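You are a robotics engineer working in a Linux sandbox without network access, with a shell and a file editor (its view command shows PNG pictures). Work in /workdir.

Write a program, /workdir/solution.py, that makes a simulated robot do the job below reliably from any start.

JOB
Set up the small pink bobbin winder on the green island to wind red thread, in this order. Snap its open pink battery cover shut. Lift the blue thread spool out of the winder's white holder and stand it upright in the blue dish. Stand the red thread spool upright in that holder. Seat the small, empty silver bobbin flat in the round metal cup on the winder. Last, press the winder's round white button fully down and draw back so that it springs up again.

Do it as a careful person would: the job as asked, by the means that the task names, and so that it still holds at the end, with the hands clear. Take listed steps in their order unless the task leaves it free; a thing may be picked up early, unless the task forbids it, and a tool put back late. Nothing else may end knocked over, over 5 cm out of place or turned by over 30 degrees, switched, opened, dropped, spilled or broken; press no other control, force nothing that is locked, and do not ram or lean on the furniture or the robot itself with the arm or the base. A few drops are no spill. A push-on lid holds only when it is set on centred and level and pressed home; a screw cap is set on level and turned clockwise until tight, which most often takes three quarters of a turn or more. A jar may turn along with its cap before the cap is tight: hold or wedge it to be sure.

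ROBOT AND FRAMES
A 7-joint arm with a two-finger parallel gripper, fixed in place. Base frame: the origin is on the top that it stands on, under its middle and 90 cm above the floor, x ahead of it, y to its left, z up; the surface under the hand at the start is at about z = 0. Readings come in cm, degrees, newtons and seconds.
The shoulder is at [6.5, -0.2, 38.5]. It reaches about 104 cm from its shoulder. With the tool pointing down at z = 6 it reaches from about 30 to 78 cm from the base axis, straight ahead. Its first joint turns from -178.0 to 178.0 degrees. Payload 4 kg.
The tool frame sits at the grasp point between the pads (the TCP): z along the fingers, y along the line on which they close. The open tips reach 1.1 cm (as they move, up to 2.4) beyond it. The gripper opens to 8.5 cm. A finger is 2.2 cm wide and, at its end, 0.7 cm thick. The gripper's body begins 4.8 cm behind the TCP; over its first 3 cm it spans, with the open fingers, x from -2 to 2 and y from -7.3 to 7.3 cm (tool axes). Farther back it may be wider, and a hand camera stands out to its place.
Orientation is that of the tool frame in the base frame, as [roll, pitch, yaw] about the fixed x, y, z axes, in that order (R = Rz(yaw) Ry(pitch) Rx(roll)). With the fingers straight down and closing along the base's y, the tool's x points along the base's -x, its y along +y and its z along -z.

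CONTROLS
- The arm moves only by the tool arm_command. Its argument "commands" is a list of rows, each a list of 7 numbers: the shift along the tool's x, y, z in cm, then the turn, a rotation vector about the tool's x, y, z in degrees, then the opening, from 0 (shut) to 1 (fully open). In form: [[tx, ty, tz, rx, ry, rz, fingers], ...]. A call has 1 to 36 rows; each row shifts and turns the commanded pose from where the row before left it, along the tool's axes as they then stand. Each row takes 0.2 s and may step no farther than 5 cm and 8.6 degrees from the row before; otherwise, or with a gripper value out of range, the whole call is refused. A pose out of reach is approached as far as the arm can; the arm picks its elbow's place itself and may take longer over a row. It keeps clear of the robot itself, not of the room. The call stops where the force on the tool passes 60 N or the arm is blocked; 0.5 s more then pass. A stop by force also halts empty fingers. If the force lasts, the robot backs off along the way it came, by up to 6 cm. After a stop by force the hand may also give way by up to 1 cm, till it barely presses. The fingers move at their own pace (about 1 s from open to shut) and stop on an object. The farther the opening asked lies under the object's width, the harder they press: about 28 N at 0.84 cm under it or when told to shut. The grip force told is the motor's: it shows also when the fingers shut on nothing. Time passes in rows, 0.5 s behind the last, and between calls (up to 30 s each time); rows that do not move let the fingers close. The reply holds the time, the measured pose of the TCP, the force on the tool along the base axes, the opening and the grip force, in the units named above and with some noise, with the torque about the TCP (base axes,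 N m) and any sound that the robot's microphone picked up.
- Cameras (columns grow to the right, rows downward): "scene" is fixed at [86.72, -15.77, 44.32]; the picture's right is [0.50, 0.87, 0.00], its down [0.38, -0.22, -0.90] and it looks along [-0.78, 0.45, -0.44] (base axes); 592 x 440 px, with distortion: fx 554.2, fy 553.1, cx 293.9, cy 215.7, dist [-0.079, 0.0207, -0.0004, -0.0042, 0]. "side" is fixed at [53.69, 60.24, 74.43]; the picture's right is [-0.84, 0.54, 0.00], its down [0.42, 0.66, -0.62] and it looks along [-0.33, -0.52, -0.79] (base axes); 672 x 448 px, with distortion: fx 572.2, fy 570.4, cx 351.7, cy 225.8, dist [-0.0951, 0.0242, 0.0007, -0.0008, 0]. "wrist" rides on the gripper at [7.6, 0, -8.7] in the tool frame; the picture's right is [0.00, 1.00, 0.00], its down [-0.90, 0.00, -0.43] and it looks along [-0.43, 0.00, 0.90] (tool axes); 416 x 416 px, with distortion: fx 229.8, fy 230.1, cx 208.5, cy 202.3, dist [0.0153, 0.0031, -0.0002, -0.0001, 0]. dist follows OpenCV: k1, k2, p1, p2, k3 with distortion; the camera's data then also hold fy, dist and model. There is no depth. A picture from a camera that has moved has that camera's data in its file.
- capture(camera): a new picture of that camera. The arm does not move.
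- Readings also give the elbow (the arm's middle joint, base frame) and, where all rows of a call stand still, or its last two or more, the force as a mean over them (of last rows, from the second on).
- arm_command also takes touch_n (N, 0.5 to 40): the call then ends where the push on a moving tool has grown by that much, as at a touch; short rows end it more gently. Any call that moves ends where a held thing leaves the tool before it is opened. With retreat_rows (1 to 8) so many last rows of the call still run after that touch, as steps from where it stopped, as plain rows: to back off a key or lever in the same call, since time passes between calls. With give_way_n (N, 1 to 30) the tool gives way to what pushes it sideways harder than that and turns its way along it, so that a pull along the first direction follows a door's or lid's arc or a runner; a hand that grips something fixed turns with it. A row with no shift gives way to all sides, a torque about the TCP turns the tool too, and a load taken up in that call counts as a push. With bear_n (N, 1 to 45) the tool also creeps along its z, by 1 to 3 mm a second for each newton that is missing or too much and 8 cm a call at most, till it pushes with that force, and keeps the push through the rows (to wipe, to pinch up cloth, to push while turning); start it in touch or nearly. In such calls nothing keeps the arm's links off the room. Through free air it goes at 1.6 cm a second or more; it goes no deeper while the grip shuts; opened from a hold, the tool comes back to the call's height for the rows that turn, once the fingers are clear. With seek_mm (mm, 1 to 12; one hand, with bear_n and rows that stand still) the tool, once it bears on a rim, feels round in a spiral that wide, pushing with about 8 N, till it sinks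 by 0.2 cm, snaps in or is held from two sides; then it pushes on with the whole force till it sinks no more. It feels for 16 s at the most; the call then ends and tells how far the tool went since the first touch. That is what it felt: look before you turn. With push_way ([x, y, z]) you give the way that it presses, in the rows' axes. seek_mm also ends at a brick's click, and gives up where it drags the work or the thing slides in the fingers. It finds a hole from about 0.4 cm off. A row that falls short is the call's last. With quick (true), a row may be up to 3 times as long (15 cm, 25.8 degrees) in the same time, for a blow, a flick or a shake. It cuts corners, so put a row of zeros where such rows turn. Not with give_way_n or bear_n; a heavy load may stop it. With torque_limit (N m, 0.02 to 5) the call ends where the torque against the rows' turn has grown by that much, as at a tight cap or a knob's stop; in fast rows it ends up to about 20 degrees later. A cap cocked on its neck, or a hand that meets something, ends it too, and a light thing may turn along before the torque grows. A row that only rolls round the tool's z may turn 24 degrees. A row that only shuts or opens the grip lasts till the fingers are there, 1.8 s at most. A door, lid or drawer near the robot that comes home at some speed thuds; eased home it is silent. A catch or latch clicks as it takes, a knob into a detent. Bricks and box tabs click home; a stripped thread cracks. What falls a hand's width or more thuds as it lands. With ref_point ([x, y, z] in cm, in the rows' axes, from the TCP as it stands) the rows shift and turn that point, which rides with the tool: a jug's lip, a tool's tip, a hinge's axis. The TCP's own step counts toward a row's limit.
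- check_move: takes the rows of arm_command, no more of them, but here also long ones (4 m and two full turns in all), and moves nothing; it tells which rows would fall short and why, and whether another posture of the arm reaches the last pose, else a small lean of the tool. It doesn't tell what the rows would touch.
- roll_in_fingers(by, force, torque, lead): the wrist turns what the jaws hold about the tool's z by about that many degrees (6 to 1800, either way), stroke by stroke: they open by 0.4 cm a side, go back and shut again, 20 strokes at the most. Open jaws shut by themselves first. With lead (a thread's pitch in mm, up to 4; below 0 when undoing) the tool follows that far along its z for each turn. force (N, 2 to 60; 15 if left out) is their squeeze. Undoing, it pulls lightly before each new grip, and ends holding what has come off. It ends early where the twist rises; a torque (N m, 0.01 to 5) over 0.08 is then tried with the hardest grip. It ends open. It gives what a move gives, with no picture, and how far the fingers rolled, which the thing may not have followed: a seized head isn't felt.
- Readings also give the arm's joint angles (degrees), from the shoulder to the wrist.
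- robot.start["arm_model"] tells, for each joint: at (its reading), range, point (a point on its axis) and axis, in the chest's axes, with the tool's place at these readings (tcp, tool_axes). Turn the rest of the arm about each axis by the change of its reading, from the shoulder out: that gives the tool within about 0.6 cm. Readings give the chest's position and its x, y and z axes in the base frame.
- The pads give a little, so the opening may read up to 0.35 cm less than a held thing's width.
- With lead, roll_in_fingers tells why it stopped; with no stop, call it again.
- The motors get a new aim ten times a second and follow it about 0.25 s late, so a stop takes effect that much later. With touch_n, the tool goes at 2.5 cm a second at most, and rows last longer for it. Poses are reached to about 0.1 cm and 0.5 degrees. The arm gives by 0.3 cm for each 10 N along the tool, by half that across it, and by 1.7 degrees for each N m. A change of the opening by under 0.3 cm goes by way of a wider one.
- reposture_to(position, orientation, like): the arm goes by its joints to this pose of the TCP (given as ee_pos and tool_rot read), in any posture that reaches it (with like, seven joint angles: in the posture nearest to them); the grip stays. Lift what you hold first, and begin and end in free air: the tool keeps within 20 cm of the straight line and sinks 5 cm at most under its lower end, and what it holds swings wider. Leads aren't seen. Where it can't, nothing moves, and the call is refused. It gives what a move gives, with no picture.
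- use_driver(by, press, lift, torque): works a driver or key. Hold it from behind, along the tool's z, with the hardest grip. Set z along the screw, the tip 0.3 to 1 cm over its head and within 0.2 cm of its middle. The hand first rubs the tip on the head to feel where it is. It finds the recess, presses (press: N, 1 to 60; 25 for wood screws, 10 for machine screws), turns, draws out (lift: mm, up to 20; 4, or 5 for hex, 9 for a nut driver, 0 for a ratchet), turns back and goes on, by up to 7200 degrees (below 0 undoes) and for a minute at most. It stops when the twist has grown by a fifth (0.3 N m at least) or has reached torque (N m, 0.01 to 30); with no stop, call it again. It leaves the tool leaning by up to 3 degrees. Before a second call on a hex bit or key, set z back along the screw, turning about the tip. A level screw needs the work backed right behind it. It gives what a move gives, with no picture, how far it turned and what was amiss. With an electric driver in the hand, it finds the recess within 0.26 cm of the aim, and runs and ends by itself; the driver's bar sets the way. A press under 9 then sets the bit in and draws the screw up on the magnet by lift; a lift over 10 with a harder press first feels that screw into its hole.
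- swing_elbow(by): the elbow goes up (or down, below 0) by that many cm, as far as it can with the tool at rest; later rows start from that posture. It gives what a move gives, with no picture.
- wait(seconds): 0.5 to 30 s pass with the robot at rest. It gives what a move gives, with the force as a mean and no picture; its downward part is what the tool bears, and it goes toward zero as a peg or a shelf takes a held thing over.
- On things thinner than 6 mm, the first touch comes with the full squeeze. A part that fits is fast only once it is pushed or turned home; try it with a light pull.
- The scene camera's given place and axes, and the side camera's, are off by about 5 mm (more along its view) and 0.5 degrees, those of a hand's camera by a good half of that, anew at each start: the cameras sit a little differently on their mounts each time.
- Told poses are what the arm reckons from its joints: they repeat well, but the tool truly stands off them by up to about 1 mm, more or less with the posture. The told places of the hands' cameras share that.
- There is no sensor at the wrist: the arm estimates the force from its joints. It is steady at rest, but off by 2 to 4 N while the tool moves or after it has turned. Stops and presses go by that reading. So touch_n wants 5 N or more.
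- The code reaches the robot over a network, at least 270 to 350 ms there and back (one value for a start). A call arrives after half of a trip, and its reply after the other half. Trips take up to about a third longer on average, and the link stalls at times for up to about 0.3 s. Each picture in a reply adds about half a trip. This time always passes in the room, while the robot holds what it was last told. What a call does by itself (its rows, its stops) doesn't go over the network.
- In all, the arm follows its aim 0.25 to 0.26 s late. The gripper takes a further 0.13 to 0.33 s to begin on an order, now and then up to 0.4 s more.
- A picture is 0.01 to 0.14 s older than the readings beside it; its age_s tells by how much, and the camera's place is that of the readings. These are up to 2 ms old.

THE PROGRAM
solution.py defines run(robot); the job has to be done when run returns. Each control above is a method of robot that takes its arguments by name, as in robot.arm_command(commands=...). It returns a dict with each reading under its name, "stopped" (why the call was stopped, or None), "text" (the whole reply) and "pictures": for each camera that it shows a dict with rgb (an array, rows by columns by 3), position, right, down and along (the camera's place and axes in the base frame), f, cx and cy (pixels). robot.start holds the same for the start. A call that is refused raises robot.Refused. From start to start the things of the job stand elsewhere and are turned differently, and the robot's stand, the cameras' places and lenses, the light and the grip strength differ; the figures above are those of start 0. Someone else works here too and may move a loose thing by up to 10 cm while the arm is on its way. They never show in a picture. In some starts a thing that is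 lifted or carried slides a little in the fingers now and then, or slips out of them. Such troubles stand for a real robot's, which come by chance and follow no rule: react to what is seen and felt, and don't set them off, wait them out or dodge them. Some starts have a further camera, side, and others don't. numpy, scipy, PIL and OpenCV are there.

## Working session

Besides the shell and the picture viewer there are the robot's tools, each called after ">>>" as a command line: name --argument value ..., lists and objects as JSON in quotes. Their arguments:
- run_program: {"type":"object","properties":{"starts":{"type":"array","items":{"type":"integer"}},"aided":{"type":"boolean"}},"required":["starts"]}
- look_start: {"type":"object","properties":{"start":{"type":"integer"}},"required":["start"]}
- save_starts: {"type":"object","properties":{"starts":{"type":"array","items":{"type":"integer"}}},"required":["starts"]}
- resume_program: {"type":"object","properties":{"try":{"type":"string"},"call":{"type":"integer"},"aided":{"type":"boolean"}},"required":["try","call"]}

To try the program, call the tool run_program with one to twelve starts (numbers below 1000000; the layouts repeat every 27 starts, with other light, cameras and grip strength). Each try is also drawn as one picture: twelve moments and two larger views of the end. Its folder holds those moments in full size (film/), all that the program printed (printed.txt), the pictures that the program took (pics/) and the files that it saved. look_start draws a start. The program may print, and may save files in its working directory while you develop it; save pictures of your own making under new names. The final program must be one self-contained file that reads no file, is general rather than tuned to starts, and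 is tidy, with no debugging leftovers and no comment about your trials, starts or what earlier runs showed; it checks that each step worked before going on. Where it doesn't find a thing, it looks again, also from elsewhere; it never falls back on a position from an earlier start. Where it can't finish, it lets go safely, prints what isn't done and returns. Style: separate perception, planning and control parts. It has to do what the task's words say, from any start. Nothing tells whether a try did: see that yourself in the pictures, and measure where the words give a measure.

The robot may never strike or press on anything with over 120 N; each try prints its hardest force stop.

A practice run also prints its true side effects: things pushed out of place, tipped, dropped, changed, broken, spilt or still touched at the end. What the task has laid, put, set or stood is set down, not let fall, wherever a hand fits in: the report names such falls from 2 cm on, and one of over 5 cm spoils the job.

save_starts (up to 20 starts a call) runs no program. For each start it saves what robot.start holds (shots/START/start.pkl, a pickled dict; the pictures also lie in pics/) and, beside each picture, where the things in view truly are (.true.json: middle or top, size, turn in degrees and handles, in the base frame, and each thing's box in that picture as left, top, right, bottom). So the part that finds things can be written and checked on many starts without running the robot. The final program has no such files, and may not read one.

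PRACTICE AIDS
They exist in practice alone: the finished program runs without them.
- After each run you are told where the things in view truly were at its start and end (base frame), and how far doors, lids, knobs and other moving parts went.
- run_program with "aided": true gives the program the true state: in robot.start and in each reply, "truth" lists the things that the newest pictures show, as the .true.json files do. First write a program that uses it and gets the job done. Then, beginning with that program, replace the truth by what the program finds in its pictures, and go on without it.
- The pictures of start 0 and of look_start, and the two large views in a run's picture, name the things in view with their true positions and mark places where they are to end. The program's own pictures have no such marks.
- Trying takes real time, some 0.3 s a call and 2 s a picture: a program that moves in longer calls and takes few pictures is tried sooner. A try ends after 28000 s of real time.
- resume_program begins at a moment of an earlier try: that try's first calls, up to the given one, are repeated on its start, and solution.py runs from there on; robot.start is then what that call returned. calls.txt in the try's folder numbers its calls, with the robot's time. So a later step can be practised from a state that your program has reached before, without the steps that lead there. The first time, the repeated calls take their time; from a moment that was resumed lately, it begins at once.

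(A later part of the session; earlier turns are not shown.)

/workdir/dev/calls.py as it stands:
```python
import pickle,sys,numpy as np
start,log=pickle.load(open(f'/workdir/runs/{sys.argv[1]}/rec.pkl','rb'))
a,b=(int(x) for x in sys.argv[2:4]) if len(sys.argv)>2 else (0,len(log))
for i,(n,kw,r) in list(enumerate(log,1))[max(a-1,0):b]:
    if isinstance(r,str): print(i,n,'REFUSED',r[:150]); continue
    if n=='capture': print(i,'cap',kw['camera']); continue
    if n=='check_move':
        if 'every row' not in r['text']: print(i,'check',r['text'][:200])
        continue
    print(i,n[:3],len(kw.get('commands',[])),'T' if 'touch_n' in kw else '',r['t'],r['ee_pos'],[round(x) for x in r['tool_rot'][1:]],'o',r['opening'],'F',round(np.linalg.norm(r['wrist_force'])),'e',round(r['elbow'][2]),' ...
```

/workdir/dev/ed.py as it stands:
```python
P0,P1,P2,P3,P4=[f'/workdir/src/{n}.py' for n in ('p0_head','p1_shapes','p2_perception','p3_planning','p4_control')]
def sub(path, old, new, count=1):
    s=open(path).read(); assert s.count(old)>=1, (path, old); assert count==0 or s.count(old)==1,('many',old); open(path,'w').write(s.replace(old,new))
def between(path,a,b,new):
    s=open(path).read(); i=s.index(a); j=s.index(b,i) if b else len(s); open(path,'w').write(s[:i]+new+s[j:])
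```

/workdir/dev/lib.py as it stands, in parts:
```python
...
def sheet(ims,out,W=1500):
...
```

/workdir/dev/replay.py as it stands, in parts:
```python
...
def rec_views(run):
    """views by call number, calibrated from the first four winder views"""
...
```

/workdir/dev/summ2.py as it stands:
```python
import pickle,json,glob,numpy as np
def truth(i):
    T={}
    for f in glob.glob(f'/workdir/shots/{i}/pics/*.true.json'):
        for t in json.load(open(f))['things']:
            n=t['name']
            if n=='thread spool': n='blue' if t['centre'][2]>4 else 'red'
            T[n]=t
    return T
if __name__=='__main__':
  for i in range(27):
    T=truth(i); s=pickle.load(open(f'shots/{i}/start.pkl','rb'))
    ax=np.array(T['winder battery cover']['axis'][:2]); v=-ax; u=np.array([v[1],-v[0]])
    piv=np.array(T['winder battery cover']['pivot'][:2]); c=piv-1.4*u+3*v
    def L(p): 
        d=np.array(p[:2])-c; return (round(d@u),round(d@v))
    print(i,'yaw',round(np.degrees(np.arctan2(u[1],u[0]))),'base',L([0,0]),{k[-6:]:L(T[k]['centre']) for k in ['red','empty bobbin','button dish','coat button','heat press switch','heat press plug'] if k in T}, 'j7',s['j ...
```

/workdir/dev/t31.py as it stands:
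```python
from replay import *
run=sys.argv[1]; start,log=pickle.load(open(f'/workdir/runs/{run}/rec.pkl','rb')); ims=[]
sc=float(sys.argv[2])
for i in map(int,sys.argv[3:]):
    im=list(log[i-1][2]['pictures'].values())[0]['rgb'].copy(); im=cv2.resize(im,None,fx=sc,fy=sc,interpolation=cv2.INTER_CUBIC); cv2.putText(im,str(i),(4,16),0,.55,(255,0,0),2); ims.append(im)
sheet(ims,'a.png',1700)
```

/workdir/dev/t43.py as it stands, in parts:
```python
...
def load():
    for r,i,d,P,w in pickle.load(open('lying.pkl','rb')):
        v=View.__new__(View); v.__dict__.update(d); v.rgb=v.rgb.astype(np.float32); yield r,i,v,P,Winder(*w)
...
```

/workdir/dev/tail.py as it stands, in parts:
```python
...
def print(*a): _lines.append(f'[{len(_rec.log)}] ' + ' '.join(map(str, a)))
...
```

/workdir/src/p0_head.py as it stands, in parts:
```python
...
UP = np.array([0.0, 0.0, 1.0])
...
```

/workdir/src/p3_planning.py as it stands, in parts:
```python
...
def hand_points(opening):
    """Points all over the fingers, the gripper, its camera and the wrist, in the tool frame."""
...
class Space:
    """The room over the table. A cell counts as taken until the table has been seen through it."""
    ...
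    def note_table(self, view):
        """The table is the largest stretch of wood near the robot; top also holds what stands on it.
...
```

```bash
cd /workdir && sed 's/array//g; s/  */ /g' runs/022_start517/notes.txt | grep -vE "\] (winder 0.[6-9]|held|dish|pre)" | cut -c1-190; for s in 203 1001 2500 5003 7777; do echo == $s; grep -E "MOVED|Setback|button|Gave" runs/022_start$s/notes.txt | cut -c1-110; done
```

```text
[8] seek winder [43. 3. 0.] [(0.83, 1.0, ([43.1, 2.7, 0. ])), (0.22, 0.22, ([74.7, 17.7, 0. ]))]
[21] calibrated [ 42.99 3.01 360.03] [-0.06 0.1 0.33 0.2 -0.14 -0.04] 0.9
[37] seek dish [53. 27. 0.] [(1.0, 1.29, ([52.9, 26.9, 0.4]))]
[52] room [(-135, 0.0, 2.7), (-150, 0.0, 2.7), (-60, 0.0, 1.6), (-165, 0.0, 2.1)]
[53] MOVED dish [-8.3 -1.7 0. ]
[67] hover blue spool 0.77 [-0.01 -0.03 0. ] -90 0.0
[77] Setback: the dish isn't where it was.
[82] seek dish [53. 27. 0.] [(1.0, 1.29, ([52.9, 26.9, 0.4])), (np.float64(0.0), np.float64(0.0), ([65.4, 38.6, 0.4]))]
[82] room [(-75, 0.0, 3.2), (-90, 0.0, 3.3), (-105, 0.0, 2.7), (-135, 0.0, 2.9)]
[92] blue stopped 0.08
[95] in dish 0.67 [-0.05 0.21 2.5 ]
[101] seek red spool [58. 2. 2.] [(0.86, 1.13, ([58.4, 2.1, 2.5]))]
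[113] room [(-150, 20.0, 1.1), (-180, 10.0, 0.6), (-165, 10.0, 0.5), (-195, 10.0, 0.2)]
[114] MOVED red spool [-6.3 0.8 0. ]
[122] hover red spool 0.0 [-2.38 0.33 -0. ] -150 20.0
[122] Setback: the red spool isn't where it was.
[129] seek red spool [59. 2. 3.] [(0.82, 1.1, ([58.5, 2.1, 2.5]))]
[141] room [(-180, 10.0, 0.5), (-165, 10.0, 0.5), (-195, 10.0, 0.2), (-150, 20.0, 0.4)]
[146] hover red spool 0.94 [-0.07 0.03 -0. ] -180 10.0
[156] Setback: the red spool slipped out of the fingers.
[163] seek red spool [55. 1. 3.] [(0.83, 1.12, ([54.9, 1.7, 2.5]))]
[180] located 3 [54.88 1.74 2.48] 0 -158 0.93
[180] room [(-180, 0.0, 2.3), (-150, 0.0, 2.1), (-165, 0.0, 2.0), (-195, 0.0, 2.0)]
[184] hover red spool 0.92 [-0. -0.02 -0. ] -180 0.0
[189] Setback: the red spool slipped out of the fingers.
[196] seek red spool [55. 1. 3.] [(0.8, 1.08, ([54.8, 1.7, 2.5]))]
[216] located 3 [54.81 1.77 2.45] 0 -125 0.92
[216] room [(-150, 0.0, 2.2), (-135, 0.0, 1.9), (-180, 10.0, 4.5), (-165, 10.0, 3.7)]
[220] hover red spool 0.91 [ 0.02 -0. -0. ] -150 0.0
[233] red spool stopped [-0.02 0.02 -0.04]
[240] seat red spool 0.87 [-0. -0.05]
[244] seek bobbin [59. 15. 1.] [(0.76, 1.03, ([58.6, 15.1, 0.6])), (0.43, 0.5, ([ 60.6, -17.2, 0.6]))]
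[256] room [(105, 10.0, 1.3), (105, 18.0, 1.3), (120, 18.0, 2.0), (120, 10.0, 1.4)]
[257] MOVED bobbin [-6. -5.3 0. ]
[264] hover bobbin 0.0 [-1.07 -2.18 -0. ] 105 10.0
[264] Setback: the bobbin isn't where it was.
[271] seek bobbin [53. 10. 1.] [(0.87, 0.87, ([58.5, 15.1, 0.6])), (0.27, 0.27, ([ 61.6, -14.3, 0.6]))]
[282] room [(105, 10.0, 1.8), (105, 18.0, 2.0), (120, 18.0, 2.5), (120, 10.0, 1.5)]
[289] hover bobbin 0.86 [ 0.06 -0.04 -0. ] 105 10.0
[299] Setback: the bobbin slipped out of the fingers.
[307] seek bobbin [27. 13. 1.] [(0.76, 0.98, ([26.6, 12.8, 0.6])), (0.2, 0.25, ([39.3, 9.1, 4.2]))]
[331] located 3 [26.5 12.81 0.49] 3 -22 0.91
[339] room [(-15, 10.0, 5.5), (-30, 10.0, 4.2), (0, 10.0, 6.1), (15, 10.0, 5.8)]
[347] hover bobbin 0.82 [ 0.01 0.03 -0. ] -15 10.0
[360] bobbin stopped [0.06 0.03 0.36]
[363] bobbin stopped [ 0.04 -0. 0.39]
[368] bobbin stopped [ 0.04 -0.18 0.39]
[373] bobbin stopped [0.06 0.09 0.02]
[380] seat bobbin 1.0 [ 0.11 -0.02]
[383] in dish 0.63 [-0.05 0.22 2.5 ]
[383] MOVED winder press_button [7.5 6. 0. ] -10
[385] winder 0.03 [-0.03 0. -0.01]
[390] seek winder [51. 9. 0.] [(0.88, 1.03, ([43. , 2.9, 0. ])), (0.2, 0.2, ([74.2, 16.7, 0. ]))]
[390] Setback: the winder wasn't where it had been.
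[400] button True True
[400] The winder is set up.
== 203
[49] MOVED dish [-4.3 -6.8  0. ]
[74] Setback: the dish isn't where it was.
[104] MOVED red spool [0.9 5.8 0. ]
[109] Setback: the red spool isn't where it was.
[132] MOVED winder seat [7.8 2.4 0. ] -3
[141] Setback: the winder wasn't where it had been.
[181] MOVED bobbin [-1.4 -6.9  0. ]
[187] Setback: the arm didn't get where it was sent (out of reach).
[245] button True True
== 1001
[23] MOVED winder shut_cover [ 5.9 -1.5  0. ] -14
[31] Setback: the winder wasn't where it had been.
[58] MOVED dish [-1.1 -9.2  0. ]
[77] Setback: the dish isn't where it was.
[108] MOVED red spool [5.4 6.  0. ]
[115] Setback: the red spool isn't where it was.
[159] MOVED bobbin [-6.4 -3.3  0. ]
[167] Setback: the bobbin isn't where it was.
[224] button True True
== 2500
[20] MOVED winder shut_cover [-3.5  7.2  0. ] 5
[28] Setback: the winder wasn't where it had been.
[50] MOVED dish [-0.3  7.1  0. ]
[72] Setback: the dish isn't where it was.
[103] MOVED red spool [4.4 5.4 0. ]
[108] Setback: the red spool isn't where it was.
[162] MOVED bobbin [4.  4.4 0. ]
[167] Setback: the bobbin isn't where it was.
[212] button True True
== 5003
[44] MOVED dish [-7.5 -5.3  0. ]
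[67] Setback: the dish isn't where it was.
[100] MOVED red spool [-8.1 -0.3  0. ]
[104] Setback: the red spool isn't where it was.
[124] Setback: the red spool isn't between the fingers.
[180] MOVED bobbin [ 4.9 -4.1  0. ]
[186] Setback: the bobbin isn't where it was.
[211] MOVED winder seat2 [ 7.3 -2.8  0. ] 8
[219] Setback: the winder wasn't where it had been.
[250] button True True
== 7777
[21] MOVED winder shut_cover [-6.9 -3.9  0. ] 13
[29] Setback: the winder wasn't where it had been.
[51] MOVED dish [ 4.4 -8.   0. ]
[66] Setback: the dish isn't where it was.
[112] MOVED red spool [-7.8  0.9  0. ]
[124] Setback: the red spool isn't where it was.
[184] MOVED bobbin [1.4 4.8 0. ]
[192] Setback: the bobbin isn't where it was.
[240] button True True
```

View /workdir/runs/022_start517/film.png

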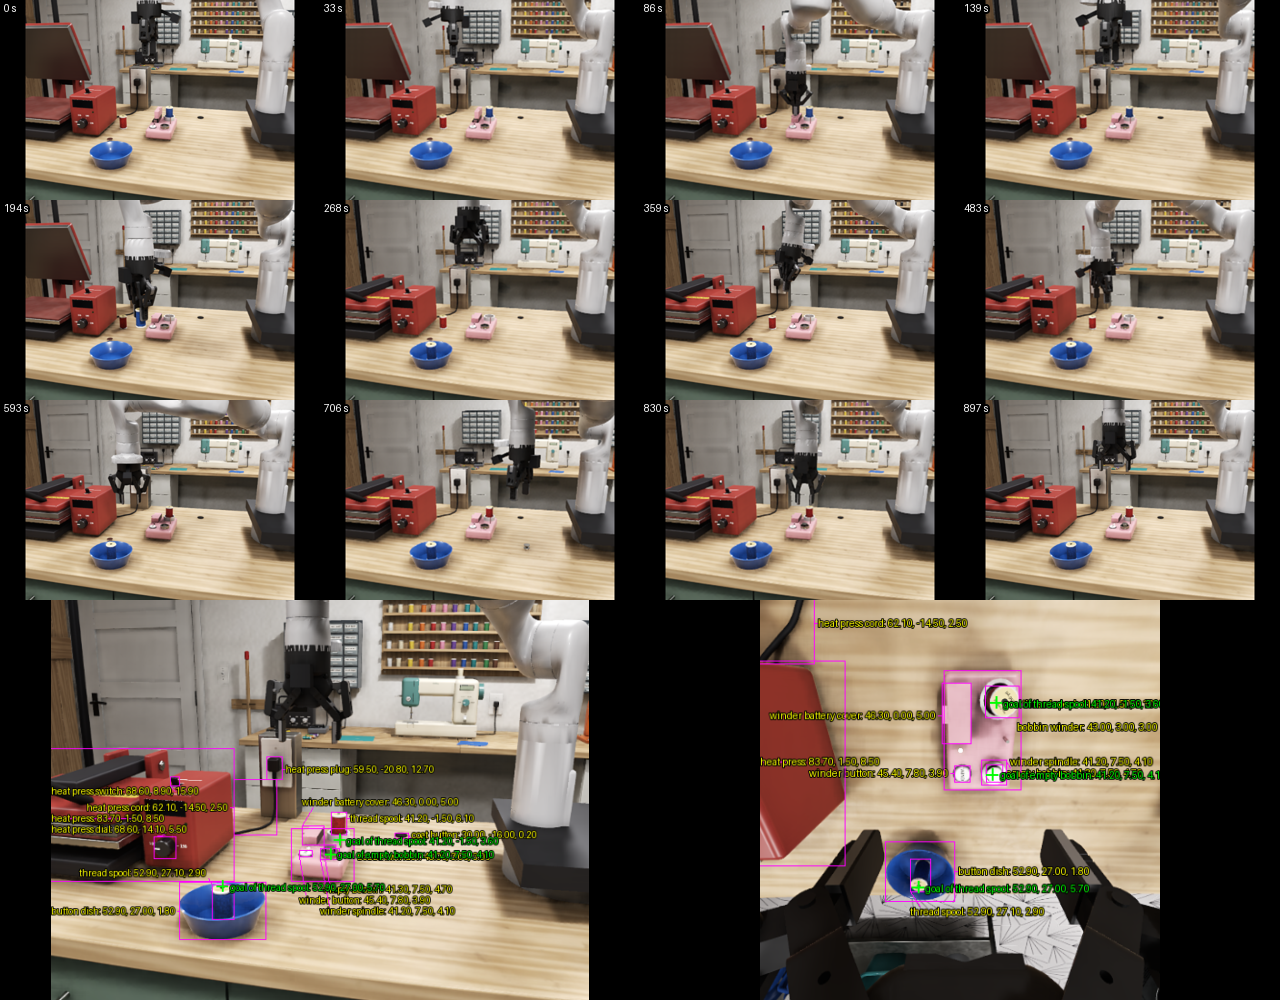

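```bash
cd /workdir && python3 dev/calls.py 022_start517 84 122 | cut -c1-150; python3 - <<'E'
import pickle
s,log=pickle.load(open('/workdir/runs/022_start517/rec.pkl','rb'))
print([(i+1,r['t'],r['heard']) for i,(n,k,r) in enumerate(log) if not isinstance(r,str) and r.get('heard')])
print([(i+1,k['camera']) for i,(n,k,r) in enumerate(log[:125]) if n=='capture' and i>70])
E
```

```text
84 cap wrist
85 arm 15  203.0 [52.91, 26.88, 29.03] [0, -75] o 2.88 F 1 e 60 j7 -64  
86 arm 17 T 210.0 [52.92, 26.97, 14.32] [0, -75] o 2.88 F 1 e 52 j7 -58  
87 cap wrist
88 arm 9 T 213.9 [52.96, 26.86, 9.27] [0, -75] o 2.88 F 1 e 49 j7 -56  
89 cap wrist
90 arm 7 T 217.0 [52.87, 26.89, 6.29] [0, -75] o 2.88 F 1 e 48 j7 -56  
91 cap wrist
92 arm 26 T 221.1 [52.9, 26.98, 5.09] [0, -75] o 2.88 F 2 e 46 j7 -55 stopped in row 14: the force on the tool changed b 
93 arm 1  222.5 [52.9, 26.98, 5.08] [0, -75] o 4.36 F 1 e 46 j7 -55  
94 arm 10  225.3 [52.94, 26.98, 14.42] [0, -75] o 4.36 F 2 e 52 j7 -58  
95 cap wrist
96 cap scene
97 arm 14  229.9 [52.89, 26.9, 28.88] [0, -75] o 4.36 F 1 e 60 j7 -64  
98 arm 1  231.7 [52.9, 26.92, 28.95] [0, -75] o 8.51 F 2 e 60 j7 -64  
100 arm 16  236.0 [59.18, -1.99, 28.91] [0, -80] o 8.51 F 1 e 61 j7 -37  
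101 cap wrist
103 swi 0  239.0 [59.24, -1.99, 28.94] [0, -80] o 8.48 F 2 e 46 j7 -27  
104 arm 21  244.0 [60.01, 3.42, 29.01] [0, 34] o 8.48 F 1 e 61 j7 70  
105 arm 10  246.8 [60.38, 5.54, 29.02] [0, 60] o 8.51 F 1 e 62 j7 91  
106 cap wrist
108 arm 18  252.1 [68.9, -5.94, 29.0] [0, -38] o 8.51 F 1 e 55 j7 -3  
109 arm 6  254.1 [70.61, -8.18, 29.02] [0, -40] o 8.48 F 1 e 54 j7 -8  
110 cap wrist
112 arm 22  260.3 [66.36, 15.88, 29.02] [0, 60] o 8.51 F 1 e 58 j7 74  
113 cap wrist
116 arm 30  268.4 [47.65, 3.34, 28.96] [0, -111] o 8.51 F 3 e 56 j7 -54  
117 arm 15  272.2 [39.36, -2.23, 28.92] [0, -160] o 8.51 F 3 e 59 j7 -86  
118 cap wrist
119 arm 1  274.3 [39.36, -2.23, 28.91] [0, -160] o 5.2 F 4 e 59 j7 -86  
120 arm 9  276.9 [51.57, 2.56, 28.97] [20, -150] o 5.2 F 3 e 60 j7 -81  
121 arm 20 T 284.8 [51.63, 2.54, 12.52] [20, -150] o 5.2 F 1 e 49 j7 -68  
122 cap wrist
[(29, 86.0, 'click'), (156, 356.1, 'thud'), (397, 888.1, 'click')]
[(74, 'wrist'), (77, 'wrist'), (79, 'scene'), (82, 'wrist'), (84, 'wrist'), (87, 'wrist'), (89, 'wrist'), (91, 'wrist'), (95, 'wrist'), (96, 'scene'), (101, 'wrist'), (106, 'wrist'), (110, 'wrist'), (113, 'wrist'), (118, 'wrist'), (122, 'wrist'), (124, 'scene')]
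```

```bash
cd /workdir/dev && python3 t31.py 022_start517 1.0 96 101 106 110 113 124
```

```text
(no output)
```

View /workdir/dev/a.png

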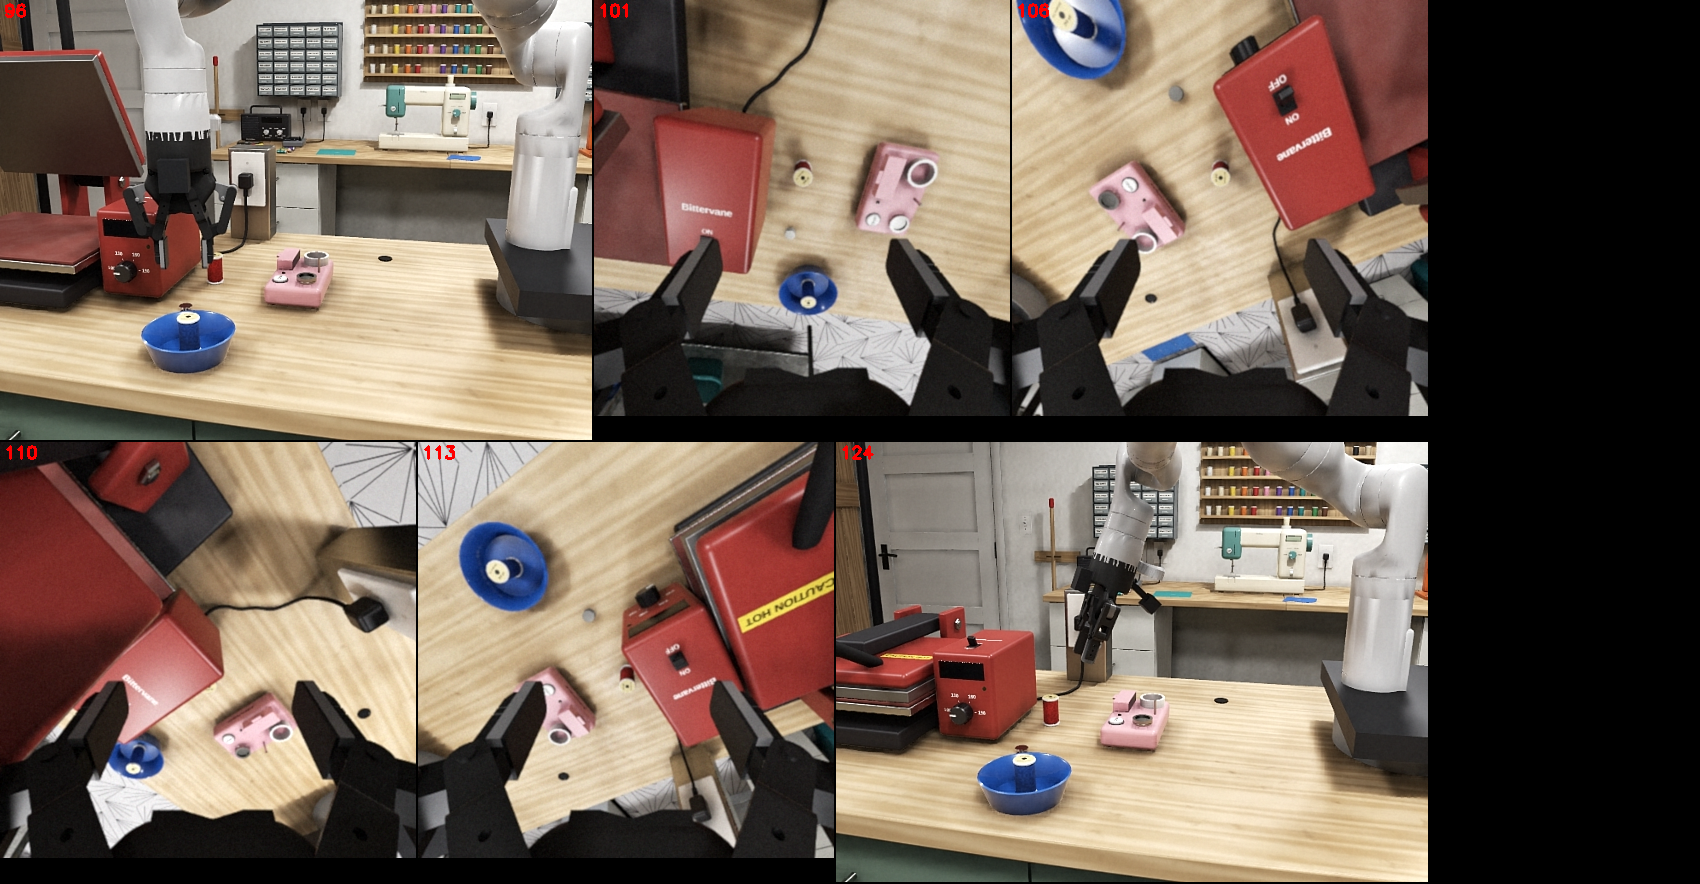

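```bash
cd /workdir/dev && python3 - <<'E'
from summ2 import truth
import glob,json
for n in ('heat press lid','heat press','heat press switch','heat press plug'):
    for i in (4,19,21):
        T=truth(i)
        if n in T: print(i,{k:v for k,v in T[n].items() if k!='box'}); break
names=set()
for f in glob.glob('/workdir/shots/*/pics/*.true.json'):
    names|={t['name'] for t in json.load(open(f))['things']}
print(names)
E
python3 t31.py 022_start517 1.6 96 110; ls ../runs/022_start517/pics | head -5
```

```text
4 {'name': 'heat press lid', 'centre': [89.0, 0.0, 28.5], 'handles': [[89.0, 4.2, 49.9]], 'moves': 'turns', 'axis': [1.0, 0.0, 0.0], 'pivot': [89.0, -12.0, 14.0], 'now': 57.7, 'shut_open': [0.0, 58.0]}
19 {'name': 'heat press', 'centre': [83.7, 1.5, 8.5], 'size': [40.5, 37.0, 17.0], 'yaw': -180.0, 'tilt': 0, 'foot_top_z': [0.0, 17.0]}
4 {'name': 'heat press switch', 'centre': [68.6, 8.9, 15.9], 'handles': [[68.6, 9.1, 16.4]], 'moves': 'turns', 'axis': [1.0, 0.0, 0.0], 'pivot': [68.6, 8.5, 15.0], 'now': -0.0, 'shut_open': [0.0, 50.0]}
4 {'name': 'heat press plug', 'centre': [59.5, -20.8, 12.7], 'size': [2.8, 4.8, 2.8], 'yaw': 180.0, 'tilt': 90, 'foot_top_z': [10.3, 15.1]}
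{'heat press cord', 'winder spindle', 'winder battery cover', 'bobbin winder', 'inside of the winder spindle', 'coat button', 'heat press', 'rechargeable battery', 'heat press lid', 'heat press plug', 'button dish', 'empty bobbin', 'heat press dial', 'heat press switch', 'winder battery bay spring', 'winder spool holder', 'winder button', 'thread spool'}
000_scene.json
000_scene.png
000_side.json
000_side.png
000_wrist.json
```

>>> look_start --start 517

```text
t: 0.0
ee_pos: [45.94, 9.43, 30.06]
tool_rot: [-179.9, 0.1, 180.0]
wrist_force: [0.0, 0.0, 0.0]
wrist_torque: [0.0, 0.0, 0.0]
opening: 8.51
grasp_force: 0.1
joint angles: [-3.7, 22.1, -22.9, 101.8, 10.0, 58.0, 156.9]
elbow: [21.52, -1.59, 77.59]
chest position: [-0.0, -0.0, 38.5]
chest axes: [[1.0, 0.0, 0.0], [0.0, 1.0, 0.0], [0.0, 0.0, 1.0]]
pictures: runs/023_start517/pics/000_scene.png, runs/023_start517/pics/000_wrist.png, runs/023_start517/pics/000_side.png
```

View /workdir/shots/517/pics/000_side.png

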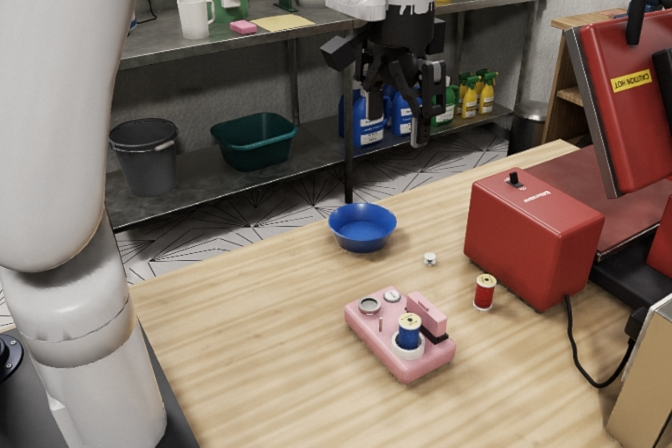

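```bash
cd /workdir/dev && cat > lid.py <<'E'
# how near the hand came to the heat press lid and the socket post in recorded runs
from lib import *
import sys
def press_frame(layout):
    T=truth(layout); s=T['heat press switch']; ax=np.array(s['axis']); fr=np.cross(UP,ax)   # ax: away from the control box, fr: to the front
    return np.array(s['pivot'])*(1,1,0)+20.4*ax-20.5*fr+14*UP,ax,fr
def lid_gap(P,F):
    o,ax,fr=F; a=np.radians(57.7); l=fr*np.cos(a)+UP*np.sin(a); n=np.cross(ax,l); d=P-o
    q=np.stack([abs(d@ax)-15,abs(d@l-19)-16,abs(d@n+1.5)-3.5],-1)
    return (np.linalg.norm(np.maximum(q,0),axis=-1)+np.minimum(q.max(-1),0)).min()
def gaps(d):
    start,log=pickle.load(open(d+'/rec.pkl','rb')); F=press_frame(int(d.split('start')[-1])%27)
    pos=np.array(start['ee_pos']); rot=Rotation.from_euler('xyz',start['tool_rot'],degrees=True); best=(99,0); H=hand_points(8.5)
    for i,(n,kw,r) in enumerate(log,1):
        if isinstance(r,str) or n in('capture','check_move'): continue
        if n=='arm_command' and not r['stopped']:
            for row in kw['commands']:
                pos=pos+rot.apply(row[:3]); rot=rot*Rotation.from_rotvec(row[3:6],degrees=True)
                best=min(best,(round(lid_gap(pos+rot.apply(H),F),1),i))
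        pos=np.array(r['ee_pos']); rot=Rotation.from_euler('xyz',r['tool_rot'],degrees=True)
    return best
if __name__=='__main__':
    R=[(gaps(d),d.split('/')[-1]) for p in sys.argv[1:] for d in sorted(glob.glob(f'/workdir/runs/{p}_start*')) if glob.glob(d+'/rec.pkl')]
    print(len(R),[(float(g),i,n) for (g,i),n in sorted(R)[:14]])
E
python3 lid.py '01[4-9]' '02?'
```

```text
Traceback (most recent call last):
  File "/workdir/dev/lid.py", line 23, in <module>
    R=[(gaps(d),d.split('/')[-1]) for p in sys.argv[1:] for d in sorted(glob.glob(f'/workdir/runs/{p}_start*')) if glob.glob(d+'/rec.pkl')]
        ~~~~^^^
  File "/workdir/dev/lid.py", line 12, in gaps
    start,log=pickle.load(open(d+'/rec.pkl','rb')); F=press_frame(int(d.split('start')[-1])%27)
                                                      ~~~~~~~~~~~^^^^^^^^^^^^^^^^^^^^^^^^^^^^^^
  File "/workdir/dev/lid.py", line 5, in press_frame
    T=truth(layout); s=T['heat press switch']; ax=np.array(s['axis']); fr=np.cross(UP,ax)   # ax: away from the control box, fr: to the front
                       ~^^^^^^^^^^^^^^^^^^^^^
KeyError: 'heat press switch'
```

```bash
cd /workdir/dev && python3 - <<'E'
from ed import *
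sub('/workdir/dev/lid.py',"""    T=truth(layout); s=T['heat press switch']; ax=np.array(s['axis']); fr=np.cross(UP,ax)   # ax: away from the control box, fr: to the front
    return np.array(s['pivot'])*(1,1,0)+20.4*ax-20.5*fr+14*UP,ax,fr
""","""    T=truth(layout); fr=-np.array(T['winder battery cover']['axis']); ax=np.cross(fr,UP)   # ax: away from the control box, fr: to the front
    for n,(a,f) in {'heat press switch':(20.4,-20.9),'heat press plug':(29.5,8.8),'heat press dial':(20.4,-26.1),'heat press lid':(0,-12),'heat press cord':(26.9,2.5)}.items():
        if n in T: return np.array(T[n]['centre'])*(1,1,0)+a*ax+f*fr+14*UP,ax,fr
    print('no press in',layout); return np.array([300.,0,0]),ax,fr
""")
E
python3 lid.py '01[4-9]' '02?'
```

```text
no press in 9
no press in 5
no press in 8
no press in 5
no press in 0
no press in 8
no press in 8
46 [(-3.5, 112, '022_start517'), (-0.3, 216, '018_start46'), (0.7, 346, '015_start47'), (1.3, 379, '019_start57'), (1.4, 45, '016_start101'), (1.9, 33, '017_start57'), (1.9, 335, '014_start47'), (2.8, 46, '020_start69'), (2.8, 47, '016_start33'), (2.9, 111, '018_start57'), (3.6, 60, '016_start74'), (3.7, 165, '015_start53'), (4.7, 46, '015_start44'), (4.9, 92, '017_start67')]
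```

```bash
cd /workdir/dev && cat > mktab.py <<'E'
from replay import *
from lid import press_frame
D=[]
for d in sorted(glob.glob('/workdir/runs/016_*')+glob.glob('/workdir/runs/02[02]_*')+glob.glob('/workdir/runs/015_start[45]*')):
    run=d.split('/')[-1]; F=press_frame(int(run.split('start')[1])%27)
    if F[0][0]>200: continue
    V,W=rec_views(run); S=Space(); last=None
    for i,v in V.items():
        if v.tool is None or v.tool[0][2]>20 or i<24:
            S.note_table(v)
            if v.tool is not None or last is None: D.append((run,i,np.packbits(S.table),F))
            last=i
pickle.dump(D,open('tab.pkl','wb')); print(len(D))
E
python3 mktab.py | tail -1
cat > t56.py <<'E'
from lib import *
D=pickle.load(open('tab.pkl','rb')); S=Space(); r=np.linalg.norm(S.floor,axis=2)
def sd(m):
    dep=lambda k:cv2.distanceTransform(k.astype(np.uint8),cv2.DIST_L2,5)
    return np.where(m,.5-dep(m),dep(~m)-.5)
def at(M,P): return ndimage.map_coordinates(M,(P[:,:2]-S.CORNER[:2]).T,order=1,mode='nearest')
for sig,th in ((6,.7),(6,.8),(8,.65),(8,.7),(8,.75),(10,.65),(10,.7),(12,.65)):
    out=[];wall=[];work=[]
    for run,i,t,(o,ax,fr) in D:
        T=np.unpackbits(t)[:30000].reshape(150,200)>0
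        M=sd(ndimage.gaussian_filter((~T&(r>30))*1.,sig)>th)
        out.append(at(M,np.array([o-15*ax+k*fr for k in range(2,21,2)])).max())
        wall.append(at(M,np.array([o-25*ax+14*fr]))[0])
    print(sig,th,'lid sticks out',np.percentile(out,[50,90,100]).round(1),'wall to region',np.percentile(wall,[5,25,50,90]).round(1))
ims=[]
for run,i,t,(o,ax,fr) in D[::len(D)//14]:
    T=np.unpackbits(t)[:30000].reshape(150,200)>0; m=ndimage.gaussian_filter((~T&(r>30))*1.,8)>.7
    im=np.dstack([T*200+30,T*170+30,m*150+30]).astype(np.uint8)
    for k in range(2,21): p=np.round(o-15*ax+k*fr-S.CORNER).astype(int); im[p[0],p[1]]=(255,0,0)
    im=cv2.resize(im[::-1,::-1],None,fx=1.6,fy=1.6,interpolation=cv2.INTER_NEAREST); cv2.putText(im,f'{run[9:]} {i}',(2,12),0,.45,(255,255,255),1); ims.append(im)
sheet(ims,'a.png',1620)
E
python3 t56.py
```

```text
497
6 0.7 lid sticks out [2.2 4.3 7.5] wall to region [1.7 3.5 4.1 5.5]
6 0.8 lid sticks out [4.5 6.3 9.7] wall to region [4.1 5.5 6.4 7.5]
8 0.65 lid sticks out [0.5 3.8 8.1] wall to region [2.2 3.5 5.4 6.7]
8 0.7 lid sticks out [1.7 5.1 9.7] wall to region [3.4 4.7 6.5 8.3]
8 0.75 lid sticks out [ 3.1  6.3 11.1] wall to region [4.5 6.1 8.3 9.7]
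10 0.65 lid sticks out [ 0.5  4.8 11.1] wall to region [2.5 4.7 7.4 9.5]
10 0.7 lid sticks out [ 2.2  6.2 13.5] wall to region [ 4.5  6.1  8.9 11.5]
12 0.65 lid sticks out [ 1.5  6.  15.5] wall to region [ 3.5  5.7  9.1 12.5]
```

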